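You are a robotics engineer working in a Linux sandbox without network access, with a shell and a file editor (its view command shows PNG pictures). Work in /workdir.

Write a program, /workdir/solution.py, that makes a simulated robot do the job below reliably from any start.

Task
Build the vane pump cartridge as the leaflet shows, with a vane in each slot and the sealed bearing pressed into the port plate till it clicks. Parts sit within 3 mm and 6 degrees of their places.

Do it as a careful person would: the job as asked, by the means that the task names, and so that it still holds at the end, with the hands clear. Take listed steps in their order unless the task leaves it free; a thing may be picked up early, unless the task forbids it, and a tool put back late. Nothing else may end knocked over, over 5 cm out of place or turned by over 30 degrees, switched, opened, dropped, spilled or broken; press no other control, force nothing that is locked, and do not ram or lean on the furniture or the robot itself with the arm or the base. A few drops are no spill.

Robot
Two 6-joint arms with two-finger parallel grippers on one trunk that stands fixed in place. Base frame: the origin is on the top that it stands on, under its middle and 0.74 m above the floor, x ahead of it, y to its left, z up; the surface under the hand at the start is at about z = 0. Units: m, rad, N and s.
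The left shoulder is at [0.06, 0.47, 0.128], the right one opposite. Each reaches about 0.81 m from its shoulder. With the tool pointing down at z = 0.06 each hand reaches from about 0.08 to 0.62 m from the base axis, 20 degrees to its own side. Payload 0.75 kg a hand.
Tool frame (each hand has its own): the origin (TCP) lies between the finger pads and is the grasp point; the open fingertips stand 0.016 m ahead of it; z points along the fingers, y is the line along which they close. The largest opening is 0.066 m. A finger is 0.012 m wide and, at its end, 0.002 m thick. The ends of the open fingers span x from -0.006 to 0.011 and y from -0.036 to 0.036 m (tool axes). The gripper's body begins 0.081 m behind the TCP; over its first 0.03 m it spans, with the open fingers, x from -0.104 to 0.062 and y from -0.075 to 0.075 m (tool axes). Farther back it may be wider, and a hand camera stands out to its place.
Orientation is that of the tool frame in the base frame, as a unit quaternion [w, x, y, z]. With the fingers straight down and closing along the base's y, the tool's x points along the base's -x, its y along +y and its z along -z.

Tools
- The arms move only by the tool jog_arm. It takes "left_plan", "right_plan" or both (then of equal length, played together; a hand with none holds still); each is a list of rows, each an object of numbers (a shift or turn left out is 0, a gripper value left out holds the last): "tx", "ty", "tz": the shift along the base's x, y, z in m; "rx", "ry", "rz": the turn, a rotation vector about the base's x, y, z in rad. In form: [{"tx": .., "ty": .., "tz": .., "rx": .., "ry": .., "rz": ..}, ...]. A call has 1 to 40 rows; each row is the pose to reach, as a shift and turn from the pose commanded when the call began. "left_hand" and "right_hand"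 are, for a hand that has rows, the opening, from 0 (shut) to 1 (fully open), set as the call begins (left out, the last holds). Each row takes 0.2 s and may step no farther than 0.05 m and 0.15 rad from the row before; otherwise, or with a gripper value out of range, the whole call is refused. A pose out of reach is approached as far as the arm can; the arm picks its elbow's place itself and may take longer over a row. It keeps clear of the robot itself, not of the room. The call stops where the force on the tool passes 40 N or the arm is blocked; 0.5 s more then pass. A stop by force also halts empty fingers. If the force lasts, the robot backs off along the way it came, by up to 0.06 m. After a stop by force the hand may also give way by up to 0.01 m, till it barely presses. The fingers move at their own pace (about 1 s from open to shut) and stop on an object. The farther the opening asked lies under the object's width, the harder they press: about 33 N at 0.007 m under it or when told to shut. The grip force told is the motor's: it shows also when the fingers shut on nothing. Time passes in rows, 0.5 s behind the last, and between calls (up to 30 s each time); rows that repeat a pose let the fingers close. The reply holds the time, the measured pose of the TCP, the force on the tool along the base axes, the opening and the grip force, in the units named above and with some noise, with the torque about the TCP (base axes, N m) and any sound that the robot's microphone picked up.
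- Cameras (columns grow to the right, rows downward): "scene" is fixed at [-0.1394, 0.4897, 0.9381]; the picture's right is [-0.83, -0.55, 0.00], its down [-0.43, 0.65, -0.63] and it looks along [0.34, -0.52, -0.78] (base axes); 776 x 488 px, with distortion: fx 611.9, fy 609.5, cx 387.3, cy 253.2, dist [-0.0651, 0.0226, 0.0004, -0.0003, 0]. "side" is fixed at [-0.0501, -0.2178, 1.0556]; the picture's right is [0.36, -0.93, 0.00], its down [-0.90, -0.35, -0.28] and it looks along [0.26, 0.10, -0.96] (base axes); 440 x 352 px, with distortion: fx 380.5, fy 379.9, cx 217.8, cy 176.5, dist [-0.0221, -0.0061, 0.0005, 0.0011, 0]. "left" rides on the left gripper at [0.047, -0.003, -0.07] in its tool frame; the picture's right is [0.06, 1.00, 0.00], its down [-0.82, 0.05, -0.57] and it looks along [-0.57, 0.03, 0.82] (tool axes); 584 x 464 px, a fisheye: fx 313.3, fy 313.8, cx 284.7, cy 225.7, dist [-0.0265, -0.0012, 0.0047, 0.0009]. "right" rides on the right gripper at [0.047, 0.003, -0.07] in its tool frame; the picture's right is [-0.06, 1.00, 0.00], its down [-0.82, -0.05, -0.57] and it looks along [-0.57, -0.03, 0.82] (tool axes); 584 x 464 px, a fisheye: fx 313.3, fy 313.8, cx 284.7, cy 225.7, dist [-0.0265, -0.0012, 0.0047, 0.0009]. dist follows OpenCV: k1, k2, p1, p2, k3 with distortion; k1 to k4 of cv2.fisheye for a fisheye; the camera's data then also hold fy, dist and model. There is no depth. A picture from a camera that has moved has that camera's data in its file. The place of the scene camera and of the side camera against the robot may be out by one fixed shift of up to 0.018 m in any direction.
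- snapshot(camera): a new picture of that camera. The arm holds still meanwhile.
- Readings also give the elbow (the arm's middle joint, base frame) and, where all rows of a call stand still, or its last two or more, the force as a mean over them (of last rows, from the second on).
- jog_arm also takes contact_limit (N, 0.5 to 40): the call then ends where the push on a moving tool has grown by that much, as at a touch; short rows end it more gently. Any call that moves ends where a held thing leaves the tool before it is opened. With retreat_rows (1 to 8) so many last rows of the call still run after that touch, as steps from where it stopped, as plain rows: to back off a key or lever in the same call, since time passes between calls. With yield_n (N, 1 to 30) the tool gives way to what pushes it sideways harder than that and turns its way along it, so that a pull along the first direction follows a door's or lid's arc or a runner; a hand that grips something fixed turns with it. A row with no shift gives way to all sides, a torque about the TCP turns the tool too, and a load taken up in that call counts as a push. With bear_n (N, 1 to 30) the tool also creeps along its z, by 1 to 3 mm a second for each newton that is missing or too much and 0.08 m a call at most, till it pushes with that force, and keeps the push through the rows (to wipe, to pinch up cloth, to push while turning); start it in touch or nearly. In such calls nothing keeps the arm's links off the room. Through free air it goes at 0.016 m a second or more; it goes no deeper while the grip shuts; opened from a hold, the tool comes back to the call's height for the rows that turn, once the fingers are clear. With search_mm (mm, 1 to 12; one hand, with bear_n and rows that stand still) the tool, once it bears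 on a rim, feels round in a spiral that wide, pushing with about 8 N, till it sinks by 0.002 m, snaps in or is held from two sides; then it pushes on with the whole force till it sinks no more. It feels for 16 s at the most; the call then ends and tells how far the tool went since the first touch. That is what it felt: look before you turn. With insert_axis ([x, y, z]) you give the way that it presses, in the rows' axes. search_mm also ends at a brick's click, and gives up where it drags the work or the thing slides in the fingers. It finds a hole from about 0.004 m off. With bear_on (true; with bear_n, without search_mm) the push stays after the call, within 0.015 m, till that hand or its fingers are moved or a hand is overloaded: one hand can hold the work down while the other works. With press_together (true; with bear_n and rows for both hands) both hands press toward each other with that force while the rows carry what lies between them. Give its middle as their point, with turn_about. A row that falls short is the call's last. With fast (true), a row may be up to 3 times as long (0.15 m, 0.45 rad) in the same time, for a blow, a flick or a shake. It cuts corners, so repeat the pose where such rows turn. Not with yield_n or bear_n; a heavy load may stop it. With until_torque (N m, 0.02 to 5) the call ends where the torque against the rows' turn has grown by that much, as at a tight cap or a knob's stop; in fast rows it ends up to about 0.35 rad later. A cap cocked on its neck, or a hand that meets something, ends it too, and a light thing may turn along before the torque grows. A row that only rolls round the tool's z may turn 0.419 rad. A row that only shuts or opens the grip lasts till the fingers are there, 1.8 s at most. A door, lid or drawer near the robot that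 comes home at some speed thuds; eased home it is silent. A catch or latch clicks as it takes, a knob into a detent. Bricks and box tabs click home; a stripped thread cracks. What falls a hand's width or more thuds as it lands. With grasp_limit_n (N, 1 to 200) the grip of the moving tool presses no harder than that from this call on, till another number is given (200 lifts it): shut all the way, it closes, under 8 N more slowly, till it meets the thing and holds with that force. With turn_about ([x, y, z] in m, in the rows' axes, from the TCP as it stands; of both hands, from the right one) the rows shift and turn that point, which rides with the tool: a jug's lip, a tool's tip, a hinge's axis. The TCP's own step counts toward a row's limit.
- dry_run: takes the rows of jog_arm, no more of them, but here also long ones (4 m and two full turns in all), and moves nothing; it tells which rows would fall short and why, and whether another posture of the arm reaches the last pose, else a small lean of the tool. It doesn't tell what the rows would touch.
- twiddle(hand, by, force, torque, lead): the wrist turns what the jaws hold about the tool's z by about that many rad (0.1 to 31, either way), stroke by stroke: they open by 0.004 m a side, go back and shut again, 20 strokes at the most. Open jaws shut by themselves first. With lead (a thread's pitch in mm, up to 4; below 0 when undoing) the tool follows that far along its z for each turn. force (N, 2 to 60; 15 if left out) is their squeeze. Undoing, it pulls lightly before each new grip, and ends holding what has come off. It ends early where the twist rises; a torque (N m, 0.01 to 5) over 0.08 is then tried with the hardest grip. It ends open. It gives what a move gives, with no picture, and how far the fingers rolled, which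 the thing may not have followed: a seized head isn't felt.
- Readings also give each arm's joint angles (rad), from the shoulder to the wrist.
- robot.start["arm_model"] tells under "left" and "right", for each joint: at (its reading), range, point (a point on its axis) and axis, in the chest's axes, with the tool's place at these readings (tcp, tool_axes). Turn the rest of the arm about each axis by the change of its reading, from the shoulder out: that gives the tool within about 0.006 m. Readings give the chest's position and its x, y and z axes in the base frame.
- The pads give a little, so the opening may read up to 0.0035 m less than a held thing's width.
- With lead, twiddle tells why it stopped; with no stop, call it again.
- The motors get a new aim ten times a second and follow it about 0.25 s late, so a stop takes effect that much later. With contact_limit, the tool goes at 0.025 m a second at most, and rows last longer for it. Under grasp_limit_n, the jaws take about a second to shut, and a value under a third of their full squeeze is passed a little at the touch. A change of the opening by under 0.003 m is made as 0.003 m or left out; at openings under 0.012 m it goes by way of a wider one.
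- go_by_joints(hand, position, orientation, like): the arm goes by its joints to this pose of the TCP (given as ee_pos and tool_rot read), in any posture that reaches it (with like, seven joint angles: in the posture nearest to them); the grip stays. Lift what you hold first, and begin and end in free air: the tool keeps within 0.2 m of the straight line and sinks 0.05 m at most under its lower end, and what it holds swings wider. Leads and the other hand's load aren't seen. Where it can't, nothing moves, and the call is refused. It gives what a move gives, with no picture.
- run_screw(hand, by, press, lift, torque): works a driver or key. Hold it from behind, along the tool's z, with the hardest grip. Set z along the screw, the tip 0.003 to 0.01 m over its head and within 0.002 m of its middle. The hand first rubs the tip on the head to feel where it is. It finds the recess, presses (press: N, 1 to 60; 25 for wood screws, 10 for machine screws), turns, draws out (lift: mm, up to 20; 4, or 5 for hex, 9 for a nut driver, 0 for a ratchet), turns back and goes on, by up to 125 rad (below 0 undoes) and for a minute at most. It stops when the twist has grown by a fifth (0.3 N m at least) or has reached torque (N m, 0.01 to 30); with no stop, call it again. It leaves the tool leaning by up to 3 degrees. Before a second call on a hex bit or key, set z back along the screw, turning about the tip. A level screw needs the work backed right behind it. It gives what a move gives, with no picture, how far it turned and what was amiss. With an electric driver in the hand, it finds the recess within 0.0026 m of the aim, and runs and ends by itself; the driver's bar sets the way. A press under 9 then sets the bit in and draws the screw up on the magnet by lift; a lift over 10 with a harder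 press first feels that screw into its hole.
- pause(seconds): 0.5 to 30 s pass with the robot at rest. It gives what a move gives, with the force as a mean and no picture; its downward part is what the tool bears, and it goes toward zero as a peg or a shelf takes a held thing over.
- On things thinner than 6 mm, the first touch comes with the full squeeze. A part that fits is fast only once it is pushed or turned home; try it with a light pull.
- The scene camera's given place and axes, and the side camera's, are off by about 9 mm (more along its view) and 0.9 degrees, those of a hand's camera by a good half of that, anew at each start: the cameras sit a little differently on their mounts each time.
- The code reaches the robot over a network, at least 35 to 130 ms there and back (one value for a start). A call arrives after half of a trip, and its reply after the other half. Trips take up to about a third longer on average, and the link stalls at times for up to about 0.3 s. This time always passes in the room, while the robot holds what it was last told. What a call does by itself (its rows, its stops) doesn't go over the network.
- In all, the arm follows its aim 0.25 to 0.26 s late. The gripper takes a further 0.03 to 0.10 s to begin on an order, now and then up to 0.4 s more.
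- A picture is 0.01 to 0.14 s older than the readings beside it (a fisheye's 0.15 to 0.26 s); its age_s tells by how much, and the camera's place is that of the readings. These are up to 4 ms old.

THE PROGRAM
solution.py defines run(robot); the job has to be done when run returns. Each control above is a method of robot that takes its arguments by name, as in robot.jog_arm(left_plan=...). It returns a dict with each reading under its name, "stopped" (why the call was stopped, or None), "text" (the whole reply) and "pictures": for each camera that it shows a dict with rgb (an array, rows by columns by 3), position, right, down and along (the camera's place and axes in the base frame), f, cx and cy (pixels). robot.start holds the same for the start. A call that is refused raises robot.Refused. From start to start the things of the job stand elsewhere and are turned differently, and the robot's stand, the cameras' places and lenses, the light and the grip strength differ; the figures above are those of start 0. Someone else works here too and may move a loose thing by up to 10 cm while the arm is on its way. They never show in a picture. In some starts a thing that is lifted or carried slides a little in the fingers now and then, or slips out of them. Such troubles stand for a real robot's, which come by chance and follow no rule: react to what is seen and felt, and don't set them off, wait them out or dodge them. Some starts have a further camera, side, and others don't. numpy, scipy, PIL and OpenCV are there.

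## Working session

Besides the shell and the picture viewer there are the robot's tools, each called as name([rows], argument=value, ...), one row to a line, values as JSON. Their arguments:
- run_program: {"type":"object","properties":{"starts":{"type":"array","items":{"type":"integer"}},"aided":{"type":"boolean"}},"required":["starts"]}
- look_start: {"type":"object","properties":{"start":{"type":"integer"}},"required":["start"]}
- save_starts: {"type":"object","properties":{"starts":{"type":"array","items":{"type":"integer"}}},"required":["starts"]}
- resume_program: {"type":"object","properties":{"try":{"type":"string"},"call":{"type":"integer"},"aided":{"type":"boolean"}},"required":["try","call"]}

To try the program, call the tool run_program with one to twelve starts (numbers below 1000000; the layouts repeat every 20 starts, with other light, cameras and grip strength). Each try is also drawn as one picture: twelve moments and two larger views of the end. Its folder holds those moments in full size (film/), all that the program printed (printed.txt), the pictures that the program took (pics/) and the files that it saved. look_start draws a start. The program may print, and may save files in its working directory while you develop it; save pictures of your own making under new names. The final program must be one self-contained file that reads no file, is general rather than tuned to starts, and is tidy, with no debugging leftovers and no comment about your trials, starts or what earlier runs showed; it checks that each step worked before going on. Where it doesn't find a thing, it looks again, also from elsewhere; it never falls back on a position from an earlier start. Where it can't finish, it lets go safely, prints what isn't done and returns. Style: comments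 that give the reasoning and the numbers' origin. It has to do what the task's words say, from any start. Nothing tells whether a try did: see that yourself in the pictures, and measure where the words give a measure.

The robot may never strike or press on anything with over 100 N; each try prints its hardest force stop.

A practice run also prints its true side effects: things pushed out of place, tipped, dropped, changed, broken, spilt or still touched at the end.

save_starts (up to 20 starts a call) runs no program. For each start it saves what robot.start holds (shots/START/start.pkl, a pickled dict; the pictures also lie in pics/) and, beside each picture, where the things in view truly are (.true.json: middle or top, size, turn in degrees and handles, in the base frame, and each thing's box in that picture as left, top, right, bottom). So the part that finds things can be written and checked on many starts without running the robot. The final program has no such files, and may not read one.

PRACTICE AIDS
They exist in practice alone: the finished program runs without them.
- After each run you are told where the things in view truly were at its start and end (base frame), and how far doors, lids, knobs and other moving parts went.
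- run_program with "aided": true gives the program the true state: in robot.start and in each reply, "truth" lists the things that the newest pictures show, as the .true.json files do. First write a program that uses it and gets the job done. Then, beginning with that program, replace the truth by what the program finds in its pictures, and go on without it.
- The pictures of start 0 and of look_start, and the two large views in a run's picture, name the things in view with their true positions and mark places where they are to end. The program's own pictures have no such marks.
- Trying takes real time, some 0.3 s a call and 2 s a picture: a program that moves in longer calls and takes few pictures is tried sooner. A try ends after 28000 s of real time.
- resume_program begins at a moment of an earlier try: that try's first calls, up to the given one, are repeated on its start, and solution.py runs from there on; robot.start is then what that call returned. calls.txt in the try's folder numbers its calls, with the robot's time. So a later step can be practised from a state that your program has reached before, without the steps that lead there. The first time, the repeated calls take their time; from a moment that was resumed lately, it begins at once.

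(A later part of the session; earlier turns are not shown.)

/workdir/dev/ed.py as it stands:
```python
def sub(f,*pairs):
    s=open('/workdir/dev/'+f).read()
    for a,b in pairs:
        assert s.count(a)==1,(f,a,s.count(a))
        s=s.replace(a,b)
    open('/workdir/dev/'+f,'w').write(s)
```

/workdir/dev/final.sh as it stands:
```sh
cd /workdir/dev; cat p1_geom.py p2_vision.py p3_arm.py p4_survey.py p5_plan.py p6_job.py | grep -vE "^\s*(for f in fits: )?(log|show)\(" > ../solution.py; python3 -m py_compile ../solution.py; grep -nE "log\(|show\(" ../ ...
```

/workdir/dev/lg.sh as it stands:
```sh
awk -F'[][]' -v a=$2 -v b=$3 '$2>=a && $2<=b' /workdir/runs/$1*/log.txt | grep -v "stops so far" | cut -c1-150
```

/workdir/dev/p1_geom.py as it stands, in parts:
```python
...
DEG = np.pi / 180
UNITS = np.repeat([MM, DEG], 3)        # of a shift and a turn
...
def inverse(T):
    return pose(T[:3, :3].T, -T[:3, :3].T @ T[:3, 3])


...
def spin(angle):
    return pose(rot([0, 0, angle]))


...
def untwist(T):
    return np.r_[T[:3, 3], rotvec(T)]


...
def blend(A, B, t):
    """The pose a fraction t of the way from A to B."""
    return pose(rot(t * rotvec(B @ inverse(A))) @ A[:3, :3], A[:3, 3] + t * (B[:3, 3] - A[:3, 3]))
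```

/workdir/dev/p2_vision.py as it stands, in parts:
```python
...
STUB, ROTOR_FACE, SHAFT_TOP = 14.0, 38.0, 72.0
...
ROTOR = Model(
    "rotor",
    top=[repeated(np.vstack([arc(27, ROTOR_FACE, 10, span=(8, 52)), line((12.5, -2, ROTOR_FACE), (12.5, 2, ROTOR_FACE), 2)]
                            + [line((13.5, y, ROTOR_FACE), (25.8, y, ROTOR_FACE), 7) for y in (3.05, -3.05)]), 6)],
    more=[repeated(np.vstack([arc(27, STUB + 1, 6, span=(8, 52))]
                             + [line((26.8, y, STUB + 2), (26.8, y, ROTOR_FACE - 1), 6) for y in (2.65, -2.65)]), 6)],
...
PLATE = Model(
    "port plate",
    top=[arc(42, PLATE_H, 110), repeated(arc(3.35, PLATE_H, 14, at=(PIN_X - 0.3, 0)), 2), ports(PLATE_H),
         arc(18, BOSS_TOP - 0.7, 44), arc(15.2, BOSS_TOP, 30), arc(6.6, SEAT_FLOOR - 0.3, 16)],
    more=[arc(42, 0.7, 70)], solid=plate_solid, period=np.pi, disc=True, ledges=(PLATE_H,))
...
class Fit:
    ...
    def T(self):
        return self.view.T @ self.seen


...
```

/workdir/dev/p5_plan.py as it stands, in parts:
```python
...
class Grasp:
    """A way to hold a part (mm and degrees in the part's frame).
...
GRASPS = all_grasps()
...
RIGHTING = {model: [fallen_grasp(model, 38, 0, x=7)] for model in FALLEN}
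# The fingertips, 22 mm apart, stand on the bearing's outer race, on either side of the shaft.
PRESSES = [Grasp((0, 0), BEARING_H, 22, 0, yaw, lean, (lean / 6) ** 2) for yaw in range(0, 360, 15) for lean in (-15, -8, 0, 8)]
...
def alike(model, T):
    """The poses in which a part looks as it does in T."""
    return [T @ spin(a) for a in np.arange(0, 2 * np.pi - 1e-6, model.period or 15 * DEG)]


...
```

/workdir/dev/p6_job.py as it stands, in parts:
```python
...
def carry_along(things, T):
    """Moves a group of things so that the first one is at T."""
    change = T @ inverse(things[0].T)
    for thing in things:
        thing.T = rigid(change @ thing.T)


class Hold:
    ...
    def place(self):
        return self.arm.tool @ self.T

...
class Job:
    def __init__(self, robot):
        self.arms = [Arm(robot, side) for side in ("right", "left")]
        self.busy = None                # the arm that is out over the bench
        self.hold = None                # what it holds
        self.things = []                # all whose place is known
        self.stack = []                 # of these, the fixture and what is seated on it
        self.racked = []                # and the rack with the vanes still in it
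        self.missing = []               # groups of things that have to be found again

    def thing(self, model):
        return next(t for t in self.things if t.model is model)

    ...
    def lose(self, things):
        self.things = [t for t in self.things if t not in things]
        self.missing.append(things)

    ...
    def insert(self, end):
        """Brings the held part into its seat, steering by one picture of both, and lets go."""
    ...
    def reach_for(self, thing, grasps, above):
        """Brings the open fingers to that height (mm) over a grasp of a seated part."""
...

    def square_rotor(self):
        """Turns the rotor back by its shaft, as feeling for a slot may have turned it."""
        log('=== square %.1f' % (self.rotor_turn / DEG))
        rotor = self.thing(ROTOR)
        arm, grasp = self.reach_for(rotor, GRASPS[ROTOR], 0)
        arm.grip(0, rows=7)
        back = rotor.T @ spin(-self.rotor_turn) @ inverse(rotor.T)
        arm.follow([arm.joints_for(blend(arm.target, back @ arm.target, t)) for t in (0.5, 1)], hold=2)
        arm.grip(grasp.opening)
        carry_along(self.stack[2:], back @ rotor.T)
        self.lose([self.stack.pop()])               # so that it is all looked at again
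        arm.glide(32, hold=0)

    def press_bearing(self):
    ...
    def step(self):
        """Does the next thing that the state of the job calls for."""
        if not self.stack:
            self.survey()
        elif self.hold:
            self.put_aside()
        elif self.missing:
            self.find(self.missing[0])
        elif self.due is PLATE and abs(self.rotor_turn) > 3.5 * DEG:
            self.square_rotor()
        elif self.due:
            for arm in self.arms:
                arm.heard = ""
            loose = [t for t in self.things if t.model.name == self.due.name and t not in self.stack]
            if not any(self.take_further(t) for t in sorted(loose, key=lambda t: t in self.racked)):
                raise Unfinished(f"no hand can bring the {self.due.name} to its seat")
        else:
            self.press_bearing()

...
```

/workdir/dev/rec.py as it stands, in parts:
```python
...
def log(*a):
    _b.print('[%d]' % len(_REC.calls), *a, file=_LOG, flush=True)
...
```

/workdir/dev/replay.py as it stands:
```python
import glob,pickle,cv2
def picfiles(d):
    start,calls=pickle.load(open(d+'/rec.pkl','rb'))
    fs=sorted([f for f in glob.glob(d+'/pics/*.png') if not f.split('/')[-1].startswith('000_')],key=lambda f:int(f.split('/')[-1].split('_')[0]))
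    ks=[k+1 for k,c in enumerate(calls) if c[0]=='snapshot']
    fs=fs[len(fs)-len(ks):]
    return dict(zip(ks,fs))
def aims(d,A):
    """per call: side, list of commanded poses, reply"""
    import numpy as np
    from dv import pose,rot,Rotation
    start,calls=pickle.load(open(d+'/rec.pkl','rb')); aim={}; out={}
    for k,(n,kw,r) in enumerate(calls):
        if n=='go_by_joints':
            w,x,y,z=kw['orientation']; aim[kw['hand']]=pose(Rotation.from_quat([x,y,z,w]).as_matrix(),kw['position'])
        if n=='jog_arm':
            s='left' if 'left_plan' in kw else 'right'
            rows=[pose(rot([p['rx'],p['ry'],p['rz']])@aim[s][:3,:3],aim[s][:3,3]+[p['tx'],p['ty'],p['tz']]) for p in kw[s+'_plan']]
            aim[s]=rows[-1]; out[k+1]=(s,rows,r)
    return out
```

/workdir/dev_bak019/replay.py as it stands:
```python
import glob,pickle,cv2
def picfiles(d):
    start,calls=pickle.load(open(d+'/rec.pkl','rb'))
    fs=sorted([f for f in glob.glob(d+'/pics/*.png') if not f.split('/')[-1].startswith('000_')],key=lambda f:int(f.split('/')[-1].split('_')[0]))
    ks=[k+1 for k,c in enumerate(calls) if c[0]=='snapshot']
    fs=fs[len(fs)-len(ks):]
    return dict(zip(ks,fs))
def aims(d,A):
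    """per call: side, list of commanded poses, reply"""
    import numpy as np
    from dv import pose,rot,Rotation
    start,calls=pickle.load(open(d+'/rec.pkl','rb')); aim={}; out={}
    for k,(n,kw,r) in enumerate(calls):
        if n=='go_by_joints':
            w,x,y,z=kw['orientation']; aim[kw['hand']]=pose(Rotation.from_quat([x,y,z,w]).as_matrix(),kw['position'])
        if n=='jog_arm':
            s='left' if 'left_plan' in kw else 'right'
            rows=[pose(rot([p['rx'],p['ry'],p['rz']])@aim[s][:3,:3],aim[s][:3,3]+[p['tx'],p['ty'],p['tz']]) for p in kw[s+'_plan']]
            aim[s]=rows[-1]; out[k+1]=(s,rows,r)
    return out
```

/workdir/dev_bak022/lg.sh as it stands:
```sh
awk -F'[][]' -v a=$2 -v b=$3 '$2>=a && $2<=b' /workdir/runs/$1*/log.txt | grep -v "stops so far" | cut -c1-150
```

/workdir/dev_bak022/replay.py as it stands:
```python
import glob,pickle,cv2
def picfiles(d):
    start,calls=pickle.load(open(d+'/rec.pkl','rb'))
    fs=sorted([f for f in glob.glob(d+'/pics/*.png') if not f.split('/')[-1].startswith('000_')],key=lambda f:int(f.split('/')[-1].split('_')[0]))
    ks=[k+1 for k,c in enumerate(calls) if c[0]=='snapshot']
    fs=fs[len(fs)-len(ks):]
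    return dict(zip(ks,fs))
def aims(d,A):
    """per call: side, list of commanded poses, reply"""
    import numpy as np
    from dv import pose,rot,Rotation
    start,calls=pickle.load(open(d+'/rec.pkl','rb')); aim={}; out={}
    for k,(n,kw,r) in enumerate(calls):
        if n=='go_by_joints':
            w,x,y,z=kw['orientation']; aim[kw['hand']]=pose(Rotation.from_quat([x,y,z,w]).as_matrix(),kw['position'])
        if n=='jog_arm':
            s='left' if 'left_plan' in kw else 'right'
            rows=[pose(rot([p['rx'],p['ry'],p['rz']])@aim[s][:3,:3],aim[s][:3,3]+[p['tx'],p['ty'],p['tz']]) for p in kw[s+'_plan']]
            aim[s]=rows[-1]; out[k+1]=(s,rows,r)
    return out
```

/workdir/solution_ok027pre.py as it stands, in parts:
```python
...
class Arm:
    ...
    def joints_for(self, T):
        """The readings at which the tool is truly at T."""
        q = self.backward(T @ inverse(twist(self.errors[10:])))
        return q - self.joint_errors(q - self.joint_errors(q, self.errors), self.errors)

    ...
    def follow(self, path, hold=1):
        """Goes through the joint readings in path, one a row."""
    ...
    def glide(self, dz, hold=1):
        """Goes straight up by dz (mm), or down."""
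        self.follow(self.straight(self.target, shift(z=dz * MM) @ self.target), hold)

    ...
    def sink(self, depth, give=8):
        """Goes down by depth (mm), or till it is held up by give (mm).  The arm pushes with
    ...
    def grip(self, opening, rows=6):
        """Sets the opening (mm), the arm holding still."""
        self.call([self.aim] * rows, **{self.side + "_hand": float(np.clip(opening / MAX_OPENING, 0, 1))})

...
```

resume_program(try="037_start84", call=86)

```text
start 84: the program ran to its end; ended at 1286 s after 422 calls; force stops 0; side effects: none; picture: runs/038_start84/film.png
truly, at the start (base frame, m): cam ring middle [0.4, 0.196, 0.012], turned -69.0 degrees; slotted rotor middle [0.176, 0.246, 0.036], turned 110.0 degrees; carbon vane middle [0.297, -0.124, 0.016], turned -12.0 degrees; carbon vane middle [0.29, -0.155, 0.016], turned -12.0 degrees; carbon vane middle [0.283, -0.187, 0.016], turned -12.0 degrees; carbon vane middle [0.276, -0.218, 0.016], turned -12.0 degrees; carbon vane middle [0.27, -0.249, 0.016], turned -12.0 degrees; carbon vane middle [0.263, -0.281, 0.016], turned -12.0 degrees; port plate middle [0.396, -0.104, 0.01], turned 53.0 degrees; sealed bearing middle [0.398, 0.054, 0.005], turned 66.0 degrees; vane rack middle [0.28, -0.202, 0.006], turned -102.0 degrees; leaflet middle [0.589, -0.055, 0.133], turned -89.0 degrees; rotor block middle [0.32, 0.335, 0.008], turned -90.0 degrees
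truly, at the end (base frame, m): cam ring middle [0.285, 0.05, 0.058], turned 90.0 degrees; slotted rotor middle [0.285, 0.05, 0.068], turned -27.0 degrees; port plate middle [0.285, 0.05, 0.08], turned 90.0 degrees; sealed bearing middle [0.285, 0.05, 0.09], turned 55.0 degrees; rotor block middle [0.32, 0.335, 0.008], turned -90.0 degrees; vane rack middle [0.275, -0.204, 0.006], turned -103.0 degrees
Done: all parts are seen in their seats, and the bearing has clicked home.
```

```bash
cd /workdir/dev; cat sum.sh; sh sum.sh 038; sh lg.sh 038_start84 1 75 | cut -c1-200
```

```text
for d in ../runs/$1*; do echo "$d relays $(grep -c '=== relay' $d/log.txt) snap $(grep ' press ' $d/log.txt | tail -n 1 | sed 's/.*, //')"; grep -E "felt|seated False|SETBACK|wide|square|found|  turn" $d/log.txt | cut -c1-110; done
../runs/038_start84 relays 5 snap 19.2]
[14] === found rotor [45.7  26.99 53.77] merit 0.86 [ 35.84 284.55  -7.59   1.22  -0.8  123.74]
[26]   wide 0.42 0.42
[61] === found rotor [26.8  26.98 38.  ] merit 1.41 [ 158.27  -98.74   -2.43   -1.55   -0.96 -173.39]
[76]   wide 0.59 0.59
[7]     rotor merit -0.71 [172.62 245.67 131.98] [171.58 228.74 150.12] ['0.20', '0.15', '0.15']
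[7]     rotor merit -1.13 [172.62 245.67   0.  ] [185.66 267.75  -0.01] ['0.03', '0.02', '0.02']
[7]     rotor merit -0.26 [353.58  74.87   0.  ] [344.92  72.94  -1.87] ['0.28', '0.26']
[7]     rotor merit -0.40 [369.86  95.19   0.  ] [369.16  94.03  -5.51] ['0.20', '0.20']
[7]     rotor merit -0.48 [237.86 144.94   0.  ] [227.4  147.26  -3.74] ['0.18', '0.13']
[7]     rotor merit -0.13 [ 75.86 332.44   2.8 ] [ 60.89 320.31   3.82] ['0.27']
[7]     rotor merit -0.31 [226.08 172.37   2.8 ] [230.03 172.63   3.64] ['0.38', '0.37', '0.14']
[7]     rotor merit -0.23 [248.58 346.37   2.8 ] [238.82 336.42   5.98] ['0.17']
[7]     rotor merit -0.07 [269.58  76.37  46.83] [269.57  71.88  44.27] ['0.33']
[7]     rotor merit -0.27 [247.08 106.37  46.83] [241.77 106.52  46.96] ['0.28', '0.24']
[7]     rotor merit -0.31 [341.58  88.37  10.83] [331.92  81.19   6.83] ['0.26', '0.23']
[7]     rotor merit -0.22 [341.36  83.19  86.63] [330.7  104.09 111.94] ['0.31', '0.26']
[7]     rotor merit -0.11 [284.58  44.87  49.63] [293.75  51.78  52.36] ['0.29']
[7]     rotor merit 0.25 [299.58  65.87  86.63] [302.15  76.94  82.39] ['0.65']
[7]     rotor merit 0.36 [ 35.3  284.67  -7.96] [ 35.25 284.82  -8.04] ['0.69', '0.47']
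[7]     rotor merit 0.07 [54.35 70.33 29.27] [55.02 71.4  30.04] ['0.47']
[7]     rotor merit 0.04 [32.2  80.82 28.09] [32.55 79.62 26.66] ['0.44']
[14]     rotor merit -0.37 [172.62 245.67 131.98] [179.39 232.96 106.06] ['0.29', '0.14']
[14]     rotor merit -1.10 [172.62 245.67   0.  ] [185.3  245.52   8.12] ['0.04', '0.03', '0.03']
[14]     rotor merit -0.48 [ 39.1  286.88   0.  ] [ 42.14 286.59  -2.35] ['0.34', '0.30', '0.25', '0.23']
[14]     rotor merit -0.51 [224.63 149.58   0.  ] [237.5  149.45   2.05] ['0.36', '0.20', '0.13']
[14]     rotor merit -0.78 [210.1  126.38   0.  ] [205.1  139.53  -6.28] ['0.17', '0.14', '0.11']
[14]     rotor merit -0.62 [ 57.1  297.38   2.8 ] [ 69.26 308.78  18.78] ['0.36', '0.24', '0.21', '0.17']
[14]     rotor merit -0.51 [ 28.6  270.38   2.8 ] [ 36.5  285.76  -6.22] ['0.25', '0.23', '0.21']
[14]     rotor merit -0.16 [226.13 172.08   2.8 ] [237.31 167.9    0.52] ['0.37', '0.36', '0.31']
[14]     rotor merit -0.31 [217.6  118.88  46.83] [223.4  145.49  30.19] ['0.26', '0.23']
[14]     rotor merit -0.39 [219.1  118.88  10.83] [238.07 117.4    6.18] ['0.36', '0.25', '0.20']
[14]     rotor merit -0.12 [241.6   96.38  10.83] [227.51  84.67  16.64] ['0.28']
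[14]     rotor merit -0.37 [219.1  108.38  13.63] [233.16  97.57  23.01] ['0.33', '0.29', '0.21']
[14]     rotor merit -0.30 [219.1  112.88  49.63] [231.63 116.93  44.94] ['0.27', '0.23']
[14]     rotor merit -0.40 [243.1  109.88  86.63] [222.43 112.77  83.74] ['0.28', '0.12']
[14]     rotor merit 0.86 [ 35.3  284.67  -7.96] [ 35.84 284.55  -7.59] ['0.69', '0.64', '0.62', '0.51']
[14]     rotor merit -0.49 [54.35 70.33 29.27] [55.77 73.04 31.09] ['0.48', '0.15', '0.08']
[14]     rotor merit 0.00 [32.2  80.82 28.09] [28.25 75.23 22.86] ['0.44', '0.36']
[14] === found rotor [45.7  26.99 53.77] merit 0.86 [ 35.84 284.55  -7.59   1.22  -0.8  123.74]
[14]   costs None 6.283270802228145
[14] === relay rotor [45.7  26.99 53.77] left lean -20 cost 6.3 [ 0.14 -0.1 ]
[18]   sight rotor 1 score 0.42 n 165 [-4.29 -5.4   5.94  0.07  0.86  1.68] tilt 0.9
[19]   land 0 [-0.24 -1.11 -0.05]
[20]   sight rotor 1 score 0.37 n 138 [-0.72  0.47  3.57 -0.15  0.4   0.95] tilt 1.3
[20]  pick off [1.33 0.38 3.38 0.21 0.05 1.35]
[21]   land 1 [0.52 0.2  0.2 ]
[22]   sight rotor 1 score 0.52 n 128 [-0.83 -0.8   1.45  0.15 -2.39 -0.93] tilt 1.1
[22]  pick off [-0.18  0.26  1.41 -0.28  0.27 -0.91]
[23]  closed 53.6 33.0 [1.3, -0.2, 4.7]
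[25]  lifted 53.6 [2.4, -1.3, -10.6]
[26]   wide 0.42 0.42
[26]   held rotor score 0.42 n 115 [ 0.22 -0.01 -0.22  0.02 -0.   -0.24] w 53.6 y -0.0
[28]   held rotor score 0.61 n 115 [ 0.2   0.03 -0.36  0.06  0.18 -0.07] w 53.6 y -0.0
[29]   land 0 [ 0.5   0.61 -4.43]
[30]   sink 6.0 lag 1.1 [-1.17  0.55] [3.0, -9.3, 2.6]
[31]   sink 4.9 lag 6.0 [-1.19 -0.35] [1.5, -4.2, 4.3]
[33] === direct rotor [45.7  26.99 53.77] right lean 38 cost 2.1 [ 0.18 -0.09]
[39]   sight rotor 1 score 0.60 n 169 [-2.93  2.06 -1.88 -0.03  0.84 -1.26] tilt 0.8
[40]   land 0 [ 0.74 -0.05  0.16]
[41]   sight rotor 1 score 0.54 n 140 [ 1.59 -0.19  0.47  0.06 -0.15  0.35] tilt 0.7
[41]  pick off [ 1.57  0.55  1.59 -0.24  0.03  0.27]
[42]   land 1 [-0.31  0.11  0.12]
[43]   sight rotor 1 score 0.51 n 130 [ 0.02 -0.02  0.3  -0.02  0.01  0.01] tilt 0.7
[43]  pick off [-0.26 -0.23  0.02 -0.08 -0.21  0.43]
[44]  closed 53.3 33.0 [0.2, -0.9, 3.2]
[46]  lifted 53.3 [-0.2, -0.1, -9.9]
[47]   held rotor score 0.57 n 107 [ 0.07  0.03 -0.16 -0.05 -0.19  0.32] w 53.3 y 0.1
[50]   held rotor score 0.71 n 104 [ 0.63  0.02  0.68 -0.04 -0.79  0.06] w 53.3 y 0.1
[51]   land 0 [-1.15 -1.74 -3.95]
[52]   sink 6.0 lag 3.6 [-0.54 -0.09] [-1.4, 1.4, 0.7]
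[61]     rotor merit 1.39 [ 159.33 -100.06    5.65] [158.25 -98.65  -2.48] ['0.89', '0.88', '0.83']
[61]     rotor merit 1.39 [ 159.33 -100.06    0.  ] [158.26 -98.65  -2.49] ['0.89', '0.88', '0.83']
[61]     rotor merit 1.39 [160.26 -98.35   0.  ] [158.26 -98.64  -2.5 ] ['0.89', '0.88', '0.83']
[61]     rotor merit -0.58 [ 341.82 -105.51    0.  ] [ 363.4  -114.73    3.82] ['0.27', '0.18']
[61]     rotor merit -0.49 [ 146.76 -131.35    0.  ] [ 144.5  -129.92   -5.45] ['0.27', '0.25', '0.18']
[61]     rotor merit 1.09 [158.76 -78.84   2.8 ] [160.13 -98.86  -2.76] ['0.87', '0.86', '0.57']
[61]     rotor merit 1.07 [139.26 -98.35   2.8 ] [157.74 -98.71  -2.45] ['0.87', '0.85', '0.54']
[61]     rotor merit 1.41 [ 175.32 -107.01    2.8 ] [158.27 -98.74  -2.43] ['0.89', '0.88', '0.84']
[61]     rotor merit -0.21 [269.25  32.26  46.83] [269.07  35.82  44.94] ['0.30', '0.29']
[61]     rotor merit 0.00 [310.32  72.99  10.83] [] []
[61]     rotor merit -0.30 [248.25   3.76  46.83] [252.15   6.35  62.13] ['0.26', '0.24']
[61]     rotor merit -0.47 [ 374.76 -113.35    8.8 ] [ 378.05 -111.57    4.75] ['0.34', '0.32']
[61]     rotor merit -0.22 [230.82  12.99  13.63] [249.08  16.67   8.99] ['0.45', '0.32', '0.21']
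[61]     rotor merit 0.19 [329.82  27.99  49.63] [340.23  11.62  44.71] ['0.57', '0.42']
[61]     rotor merit -0.16 [ 149.11 -112.33    6.17] [ 148.91 -112.59    6.39] ['0.41', '0.33', '0.29']
[61]     rotor merit -0.18 [147.9  -83.91 -16.01] [146.78 -83.13 -16.68] ['0.39', '0.37', '0.26']
[61]     rotor merit -0.28 [ 174.09 -106.3     5.01] [ 173.63 -105.9     4.41] ['0.36', '0.33', '0.23']
[61] === found rotor [26.8  26.98 38.  ] merit 1.41 [ 158.27  -98.74   -2.43   -1.55   -0.96 -173.39]
[61] === direct rotor [26.8  26.98 38.  ] left lean 10 cost 1.0 [0.28 0.05]
[66]   sight rotor 1 score 0.87 n 215 [ 0.19 -1.62  0.27  0.12 -0.48  0.29] tilt 0.5
[67]   land 0 [0.64 0.56 0.33]
[68]   sight rotor 1 score 0.68 n 217 [ 1.58  1.5   1.09  0.63 -0.74 -0.79] tilt 1.4
[68]  pick off [ 1.71 -0.72  1.1  -0.11  0.   -0.65]
[69]   land 1 [-0.6  -0.95  0.7 ]
[70]   sight rotor 1 score 0.65 n 193 [ 0.09  0.61  0.71  0.56 -0.19  0.53] tilt 1.9
[70]  pick off [ 1.13  0.5   0.22 -0.12  0.03  0.58]
[71]  closed 11.5 32.9 [-1.1, 2.8, 3.2]
[73]  lifted 11.5 [0.7, -6.9, -8.5]
[74]   held rotor score 0.61 n 135 [-0.52  0.09 -0.11  0.28  0.94  0.77] w 11.5 y -0.5
```

View /workdir/runs/038_start84/film.png

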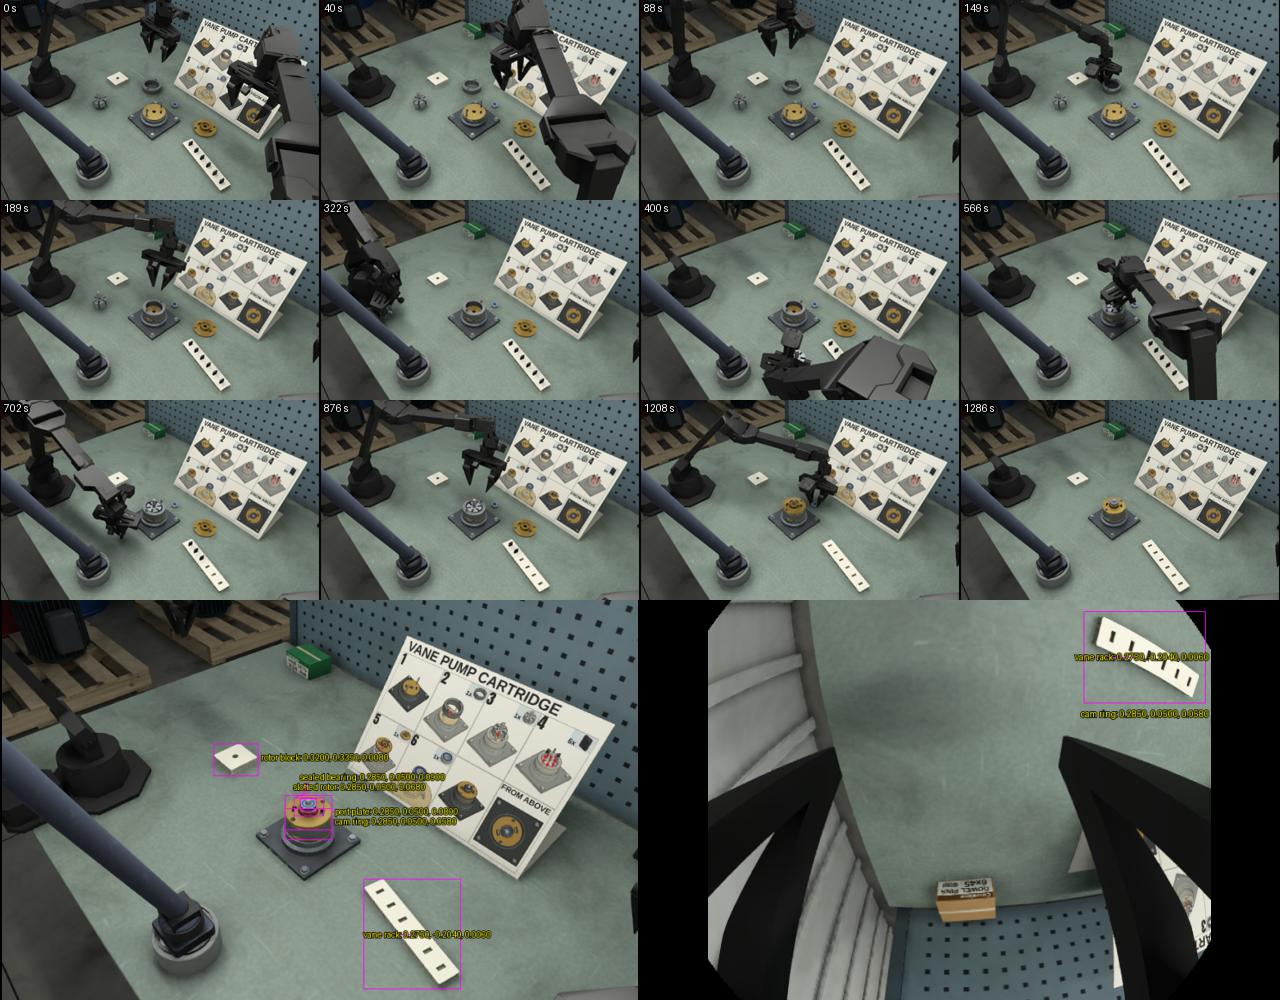

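```bash
cd /workdir/dev; cat see.py | head -30; ls ../runs/038_start84/pics | head; python3 see.py 038 18,20,22,26,39,41,47,50 2 110 4
```

```text
# usage: see.py run call[,call..] [scale] [half] [cols] [raw]
import sys,pickle,glob,cv2,numpy as np
from mont import mont
d=glob.glob(f'/workdir/runs/{sys.argv[1]}*')[0]; calls=[int(c) for c in sys.argv[2].split(',')]
sc=float(sys.argv[3]) if len(sys.argv)>3 else 1; half=int(sys.argv[4]) if len(sys.argv)>4 else 0; cols=int(sys.argv[5]) if len(sys.argv)>5 else min(3,len(calls))
S=pickle.load(open(d+'/shown.pkl','rb')); ims=[]
from replay import picfiles
PF=picfiles(d)
for c in calls:
    f=PF[c]
    im=cv2.imread(f); im=(255*(im/255.)**.75).astype(np.uint8); im=cv2.resize(im,None,fx=sc,fy=sc,interpolation=cv2.INTER_CUBIC); U=[u for n,s,u in S if n==c and len(u)]
    if len(sys.argv)<=6:
        for k,u in enumerate(U):
            for p in u: cv2.circle(im,tuple(np.round((p+.5)*sc-.5).astype(int)),1 if sc>2 else 0,[(0,0,255),(255,0,255),(0,255,255),(255,255,0)][k%4],-1)
    if half:
        u=min(U,key=lambda u:np.ptp(u,axis=0).max()) if U else np.array([[292,232]]); m=np.round((u.min(0)+u.max(0))/2*sc).astype(int); H=int(half*sc)
        im=cv2.copyMakeBorder(im,H,H,H,H,cv2.BORDER_CONSTANT)[m[1]:m[1]+2*H,m[0]:m[0]+2*H]
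    im=cv2.rotate(im,cv2.ROTATE_180); cv2.putText(im,str(c),(4,16),0,.55,(0,255,255),1); ims.append(im)
mont(ims,cols=cols,rot=False)
im=cv2.imread('/tmp/a.png')
if im.shape[1]>1400: k=1400/im.shape[1]; cv2.imwrite('/tmp/a.png',cv2.resize(im,None,fx=k,fy=k,interpolation=cv2.INTER_AREA))
110_left.json
110_left.png
113_left.json
113_left.png
115_left.json
115_left.png
119_left.json
119_left.png
121_left.json
121_left.png
```

View /tmp/a.png

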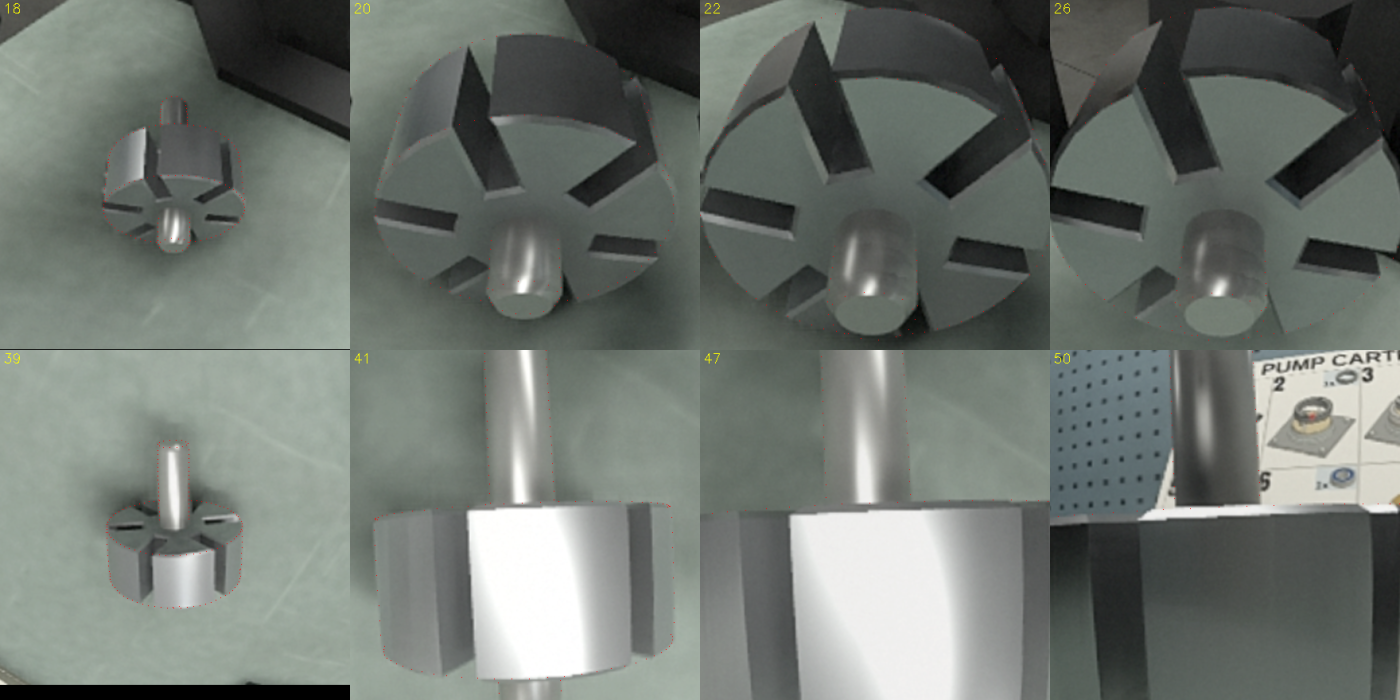

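```bash
cd /workdir/dev; cp -r /workdir/dev/p?_*.py /tmp/; mkdir -p ../dev_bak038; cp p?_*.py rec.py ../dev_bak038/; cat t50.py; cat t48.py; cat tr.py; python3 t50.py 037
```

```text
# rectified overhead view after the sixth vane, one per run
from dv import *
import sys,re
ims=[]
for d in sorted(sum([glob.glob(f'/workdir/runs/{a}*') for a in sys.argv[1:]],[])):
    name=d.split('/')[-1]
    R=Run(name); calls=[int(l.split(']')[0][1:]) for l in open(R.d+'/log.txt') if '   slot' in l]
    for c in calls[-1:]:
        v=R.view(c); T=[t for m,t,_ in R.items(c) if m is ROTOR][-1]
        T=pose(None,T[:3,3]); x,y=np.meshgrid(np.arange(-34,34,.2),np.arange(34,-34,-.2))
        P=np.dstack([x,y,np.full_like(x,ROTOR_FACE)])*MM
        uv=v.project(apply(inverse(v.T)@T,P)).astype(np.float32)
        im=cv2.remap(v.rgb[...,::-1],uv[...,0],uv[...,1],cv2.INTER_CUBIC)
        im=(255*(im/255.)**.6).astype(np.uint8)
        for r in (13,27,30):
            for a in np.arange(0,360,4)*DEG: im[int(170+5*r*np.sin(a)),int(170+5*r*np.cos(a))]=(0,0,255)
        cv2.putText(im,f'{name[-3:]} {c}',(2,14),0,.5,(0,255,255)); ims.append(im)
while len(ims)%3: ims.append(ims[0]*0)
cv2.imwrite('/tmp/a.png',np.vstack([np.hstack(ims[i:i+3]) for i in range(0,len(ims),3)]))
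# rectified overhead views of the rotor at each vane inspection
from dv import *
import sys,re
ims=[]
for name in sys.argv[1:]:
    R=Run(name); calls=[int(l.split(']')[0][1:]) for l in open(R.d+'/log.txt') if '   slot' in l]
    for c in calls[-6:]:
        v=R.view(c); T=[t for m,t,_ in R.items(c) if m is ROTOR][-1]
        T=pose(None,T[:3,3]); x,y=np.meshgrid(np.arange(-36,36,.25),np.arange(36,-36,-.25))
        P=np.dstack([x,y,np.full_like(x,ROTOR_FACE)])*MM
        uv=v.project(apply(inverse(v.T)@T,P)).astype(np.float32)
        im=cv2.remap(v.rgb[...,::-1],uv[...,0],uv[...,1],cv2.INTER_CUBIC)
        im=(255*(im/255.)**.6).astype(np.uint8)
        for r in (13,27,30):
            for a in np.arange(0,360,4)*DEG: im[int(144+4*r*np.sin(a)),int(144+4*r*np.cos(a))]=(0,0,255)
        cv2.putText(im,f'{name[-2:]} {c}',(2,14),0,.5,(0,255,255)); ims.append(im)
cv2.imwrite('/tmp/a.png',np.vstack([np.hstack(ims[i:i+6]) for i in range(0,len(ims),6)]))
# true vane positions in the rotor's frame, from aided runs
import pickle,glob,sys,numpy as np
for d in sorted(glob.glob(f'/workdir/runs/{sys.argv[1]}*')):
    st,calls=pickle.load(open(d+'/rec.pkl','rb')); last=None
    for k,(n,kw,r) in enumerate(calls):
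        if isinstance(r,dict) and r.get('truth'):
            t=r['truth']; t=t['things'] if isinstance(t,dict) else t
            ro=[x for x in t if 'slotted' in x['name']]
            if not ro: continue
            c=np.array(ro[0]['centre'][:2])
            V=sorted((round(np.degrees(np.arctan2(*(np.array(x['centre'][:2])-c)[::-1]))),round(1e3*np.linalg.norm(np.array(x['centre'][:2])-c),1)) for x in t if 'carbon' in x['name'] and abs(x['centre'][2]-.058)<.002)
            if len(V)>=len(last or []): last=V; yaw=ro[0].get('turn',ro[0].get('turned'))
    print(d[-11:],last,ro and ro[0])
```

View /tmp/a.png

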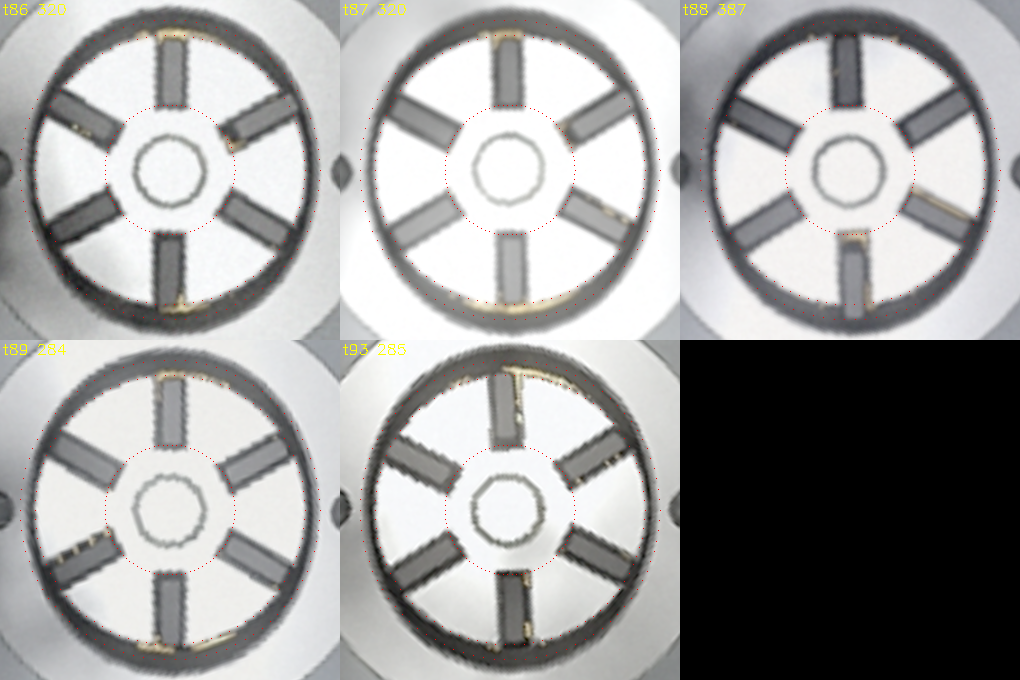

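```bash
cd /workdir/dev; grep -nE "===| at |felt|seated|slot" ../runs/037_start88/log.txt | cut -c1-150 | sed -n 1,70p; python3 t48.py 037_start88
```

```text
44:[43] === direct cam ring [41.98 42.   24.  ] left lean 0 cost 0.3 [0.29 0.05]
90:[76]  at [-1.82 -0.8   1.82 -0.31  0.05  0.19]
93:[81]  seated True [ 0.18 -0.15 -1.79  0.87 -0.42 -1.21]
94:[81] === direct rotor [26.8  26.98 38.  ] left lean -28 cost 2.4 [0.29 0.05]
130:[108]  at [ 1.07 -0.46  0.8  -0.02  0.06  0.08]
133:[113]  seated True [ 0.16 -0.11  0.47  0.1  -1.01  0.34]
134:[113] === direct vane [ 7.   2.4 24. ] right lean -10 cost 2.1 [0.29 0.02]
162:[136]  at [-0.64  0.04 14.12 -0.07 -0.    0.96]
165:[142]    slot 18 brassy 0.00
167:[142]  seated True [0. 0. 0. 0. 0. 0.]
168:[142] === direct vane [ 7.   2.4 24. ] right lean -15 cost 2.2 [0.27 0.03]
196:[164]  at [-0.21 -0.16 14.41  0.07 -0.14  0.16]
199:[170]    slot 18 brassy 0.00
201:[170]  seated True [0. 0. 0. 0. 0. 0.]
203:[170] === relay vane [ 7.   2.4 24. ] right lean -10 cost 3.6 [0.14 0.04]
222:[192] === direct vane [ 7.   2.4 24. ] left lean -15 cost 2.1 [0.27 0.06]
249:[216]  at [-0.5  -0.23 13.5  -0.04  0.14 -0.52]
252:[222]    slot 18 brassy 0.00
254:[222]  seated True [0. 0. 0. 0. 0. 0.]
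256:[222] === relay vane [ 7.   2.4 24. ] right lean -10 cost 3.7 [0.14 0.04]
272:[243] === direct vane [ 7.   2.4 24. ] left lean -10 cost 2.1 [0.29 0.07]
311:[273]  at [-1.49 -0.14 12.77  0.16 -0.26 -0.62]
314:[279]    slot 18 brassy 0.00
316:[279]  seated True [0. 0. 0. 0. 0. 0.]
318:[279] === relay vane [ 7.   2.4 24. ] right lean -10 cost 3.6 [0.14 0.04]
334:[300] === direct vane [ 7.   2.4 24. ] left lean -10 cost 2.1 [0.31 0.06]
362:[324]  at [-0.31  0.45 15.16 -0.27  0.01 -0.19]
365:[330]    slot 18 brassy 0.00
367:[330]  seated True [0. 0. 0. 0. 0. 0.]
369:[330] === relay vane [ 7.   2.4 24. ] right lean -10 cost 5.2 [0.14 0.04]
391:[355] === direct vane [ 7.   2.4 24. ] left lean 5 cost 3.6 [0.31 0.04]
421:[381]  at [-0.52 -0.84 13.21 -0.09  0.2  -0.12]
424:[387]    slot 18 brassy 0.00
426:[387]  seated True [0. 0. 0. 0. 0. 0.]
427:[387] === direct port plate [41.98 42.   19.  ] right lean -20 cost 2.0 [0.29 0.05]
440:[402] === SETBACK stopped in row 5 (right hand): the held thing left the tool; the commanded pose is now the measured one
457:[418] === found port plate [41.98 42.   19.  ] merit 1.00 [ 401.48 -102.37   -0.1     0.49   -0.15   25.28]
458:[418] === direct port plate [41.98 42.   19.  ] right lean -20 cost 2.1 [0.29 0.05]
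510:[454]  at [ 0.41 -0.05  0.81  0.31 -0.2  -0.07]
513:[459]  seated True [-1.37 -0.66 -2.02  0.35 -1.42  1.53]
514:[459] === direct bearing [13.95 14.   10.  ] right lean 20 cost 2.9 [0.29 0.05]
553:[488]  at [-0.34 -0.7   3.98  0.65 -0.19  0.08]
556:[493]  seated True [-0.33  0.12 -1.93 -0.23 -0.99  0.  ]
```

View /tmp/a.png

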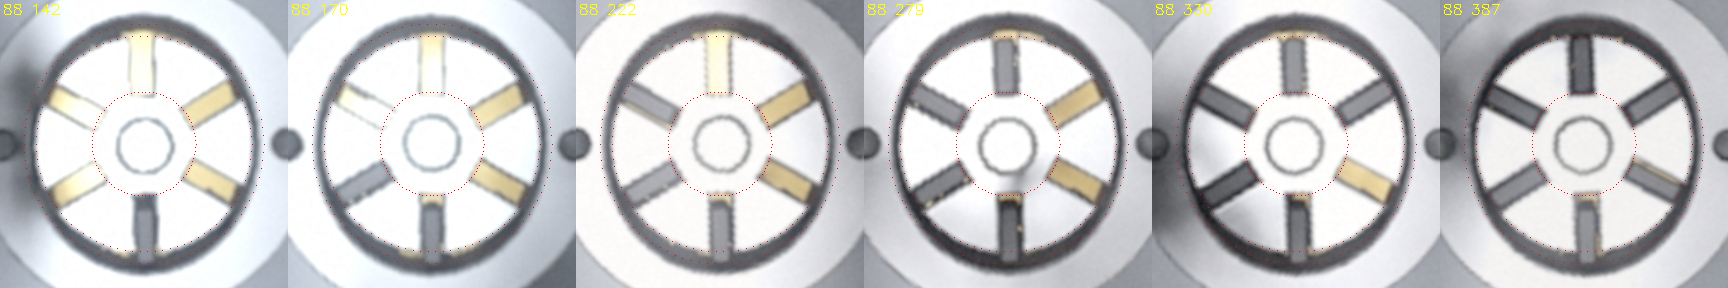

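```bash
cd /workdir/dev; for f in x1.py x2.py x3.py; do echo "--- $f"; cat $f; done; cat mx.sh; ls ../runs | tail -50 | tr '\n' ' '; cat t49.py | head -40
```

```text
--- x1.py

# ---- experiment
PUSH = %s
def _tuck(self):
    arm = self.hold.arm
    def peek(tag):
        view = arm.look(); cover = [(VANE, self.hold.place)]
        keep = [(t, t.T) for t in self.stack]
        self.sight(view, self.stack, (3, 3, 3, 1, 1, 1), 10, cover, least=0.4)
        self.sight_rotor(view, cover)
        print(tag, 'seen r', norm((self.hold.place - self.thing(ROTOR).T)[:2, 3]) / MM, untwist(inverse(keep[0][1]) @ self.stack[0].T) / UNITS, arm.reply[arm.side + '_force'])
        for t, T in keep: t.T = T
    peek('before')
    out = (self.hold.place - self.thing(ROTOR).T)[:2, 3]
    inwards = shift(*out * ((VANE_R - PUSH) * MM / norm(out) - 1))
    before = self.hold.place
    arm.follow(arm.straight(arm.target, inwards @ arm.target))
    print(' tuck r %%.1f ->' %% (norm(out) / MM), untwist(inverse(before) @ self.hold.place) / UNITS)
    peek('after')
    arm.grip(self.hold.grasp.opening)
    peek('open')
Job.tuck_in = _tuck
_st = Job.step; _n = []
def _few(self):
    _n.append(1)
    if len(_n) > 3: raise SystemExit
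    return _st(self)
Job.step = _few
def run(robot, _r=run):
    try: _r(robot)
    except SystemExit: pass
--- x2.py

# ---- experiment
PUSH, HOLD, EXTRA = %s
def _tuck(self):
    arm = self.hold.arm
    out = (self.hold.place - self.thing(ROTOR).T)[:2, 3]
    inwards = shift(*out * ((VANE_R - PUSH) * MM / norm(out) - 1))
    before = self.hold.place
    arm.follow(arm.straight(arm.target, inwards @ arm.target), hold=HOLD)
    print(' tuck r %%.1f ->' %% (norm(out) / MM), untwist(inverse(before) @ self.hold.place) / UNITS, arm.reply[arm.side + '_force'], 'z', self.hold.place[2, 3] / MM - DECK)
    before = self.hold.place
    arm.grip(self.hold.grasp.opening)
    print(' open', untwist(inverse(before) @ self.hold.place) / UNITS, arm.reply[arm.side + '_force'])
Job.tuck_in = _tuck
_st = Job.step; _n = []
def _few(self):
    _n.append(1)
    if len(_n) > 3: raise SystemExit
    return _st(self)
Job.step = _few
def run(robot, _r=run):
    try: _r(robot)
    except SystemExit: pass
--- x3.py

# ---- experiment
STEP, HOLD = %s
def _press(self):
    bearing = self.thing(BEARING)
    arm, grasp = self.reach_for(bearing, PRESSES, 4)
    for _ in range(20):
        arm.glide(-STEP)
        f = arm.reply[arm.side + '_force']; c = self.clicked
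        arm.follow([arm.wanted], HOLD)
        print(' press %%.2f' %% (untwist(inverse(bearing.T @ grasp.tool) @ arm.tool)[2] / MM), f, c, arm.reply[arm.side + '_force'], self.clicked)
        if self.clicked:
            return arm.rise(35)
Job.press_bearing = _press
sh mk.sh; python3 -c "
open('/workdir/solution.py','a').write(open('/workdir/dev/$1').read() % '$2')"
025_start40 025_start41 025_start43 025_start45 026_start44 026_start46 026_start47 026_start49 026_start50 026_start51 027_start60 027_start63 027_start65 027_start70 027_start72 027_start74 027_start75 027_start76 027_start78 027_start79 028_start60 028_start63 028_start65 028_start72 028_start74 029_start70 029_start71 029_start75 029_start76 029_start78 029_start79 030_start63 031_start63 032_start63 033_start63 034_start80 034_start81 034_start82 034_start83 034_start85 034_start91 035_start85 036_start85 037_start84 037_start86 037_start87 037_start88 037_start89 037_start93 038_start84 from dv import *
import sys,re
rows=[]
for d in sorted(sum([glob.glob(f'/workdir/runs/{a}*') for a in sys.argv[1:]],[])):
    L=open(d+'/log.txt').read().split('\n'); fx=None
    for l in L:
        if '] fixture [' in l: fx=np.array(re.findall(r'-?\d+\.\d*',l)[:2],float)
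        if '=== direct vane' in l:
            side='right' if 'right' in l else 'left'; lean=int(re.search(r'lean (-?\d+)',l)[1]); p=np.array(re.findall(r'-?\d+\.\d*',l.split('[')[-1]),float)*1e3
        if ' tuck r' in l:
            r,dx,dy,dz=map(float,re.findall(r'-?\d+\.\d*',l)[:4])
            a=np.arctan2(*(p-fx)[::-1])/DEG; a=round((a-30)/60)*60+30
            h=np.arctan2(fx[1]-(-470 if side=='right' else 470),fx[0]-60)/DEG
            rows.append((abs(wrap((a-h)*DEG))/DEG,d[-11:],a,lean,r,r-18.2,-dx,r+dx,dy,dz))
for r in sorted(rows): print('%4.0f %s slot %4d lean %3d r %.1f cmd %.1f got %.1f end %.1f dy %.1f dz %.1f'%r)
```

```bash
cd /workdir/dev; ls ../runs/037_start88/state_3*; cat > /tmp/e.py <<'E'
import sys; sys.path.insert(0,'/workdir/dev')
from ed import sub
sub('p5_plan.py',
('''# The fingertips, 22 mm apart,''','''# The fingertips stand just over the ring's inner edge, to close on the rotor's rim at two slots.
PINCHES = [Grasp((0, 0), ROTOR_FACE + 2, 54, 4, yaw, lean, (lean / 4) ** 2) for yaw in (90, 270) for lean in (-8, 0, 8)]
# The fingertips, 22 mm apart,'''))
sub('p6_job.py',
('''    def square_rotor(self):
        """Turns the rotor back by its shaft, as feeling for a slot may have turned it."""
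        log('=== square %.1f' % (self.rotor_turn / DEG))
        rotor = self.thing(ROTOR)
        arm, grasp = self.reach_for(rotor, GRASPS[ROTOR], 0)
        arm.grip(0, rows=7)
        back = rotor.T @ spin(-self.rotor_turn) @ inverse(rotor.T)
        arm.follow([arm.joints_for(blend(arm.target, back @ arm.target, t)) for t in (0.5, 1)], hold=2)
        arm.grip(grasp.opening)
        carry_along(self.stack[2:], back @ rotor.T)
        self.lose([self.stack.pop()])               # so that it is all looked at again
        arm.glide(32, hold=0)
''','''    def true_up(self):
        """Pinches the rotor's rim on the long axis of the bore, and turns it as the leaflet shows.

        A vane may bounce outwards as it drops home, and only there has it room to go over 3 mm
        from its place.  The closing fingertips slip off the ring into the gap and push it back.
        """
        log('=== square %.1f' % (self.rotor_turn / DEG))
        rotor = self.thing(ROTOR)
        rotor.T = min(alike(ROTOR, rotor.T), key=lambda T: abs(T[:3, 0] @ self.stack[0].T[:3, 0]))
        arm, grasp = self.reach_for(rotor, PINCHES, 1)
        arm.sink(10, give=5)
        log(' pinch', untwist(inverse(rotor.T @ grasp.tool) @ arm.tool) / UNITS, arm.reply[arm.side + '_force'])
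        arm.grip(0, rows=7)
        log(' pinch', untwist(inverse(rotor.T @ grasp.tool) @ arm.tool) / UNITS, arm.opening, arm.reply[arm.side + '_force'])
        self.trued = abs(arm.opening - grasp.width) < 3.5
        if self.trued:
            back = rotor.T @ spin(-self.rotor_turn) @ inverse(rotor.T)
            arm.follow([arm.joints_for(blend(arm.target, back @ arm.target, t)) for t in (0.5, 1)], hold=2)
            carry_along(self.stack[2:], back @ rotor.T)
        arm.grip(grasp.width + 3)
        log(' pinch', untwist(inverse(rotor.T @ grasp.tool) @ arm.tool) / UNITS, arm.opening, arm.reply[arm.side + '_force'])
        self.lose([self.stack.pop()])               # so that it is all looked at again
        arm.glide(32, hold=0)
'''),
('''        elif self.due is PLATE and abs(self.rotor_turn) > 3.5 * DEG:
            self.square_rotor()''','''        elif self.due is PLATE and not (self.trued and abs(self.rotor_turn) < 3 * DEG):
            self.true_up()'''),
('''        self.missing = []               # groups of things that have to be found again
''','''        self.missing = []               # groups of things that have to be found again
        self.trued = False              # whether the rotor and its vanes are ready for the plate
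'''))
E
python3 /tmp/e.py; cat > x5.py <<'E'

# ---- experiment: stop before the plate
N = %s
_st = Job.step
def _few(self):
    if self.due is PLATE and self.trued and not self.missing: print('turn', self.rotor_turn / DEG); raise SystemExit
    return _st(self)
Job.step = _few
def run(robot, _r=run):
    try: _r(robot)
    except SystemExit: pass
E
echo /workdir/runs/037_start88/state_387.pkl > resume.txt; sh mx.sh x5.py 1
```

```text
../runs/037_start88/state_300.pkl
../runs/037_start88/state_327.pkl
../runs/037_start88/state_330.pkl
../runs/037_start88/state_355.pkl
../runs/037_start88/state_384.pkl
../runs/037_start88/state_387.pkl
RESUMING
```

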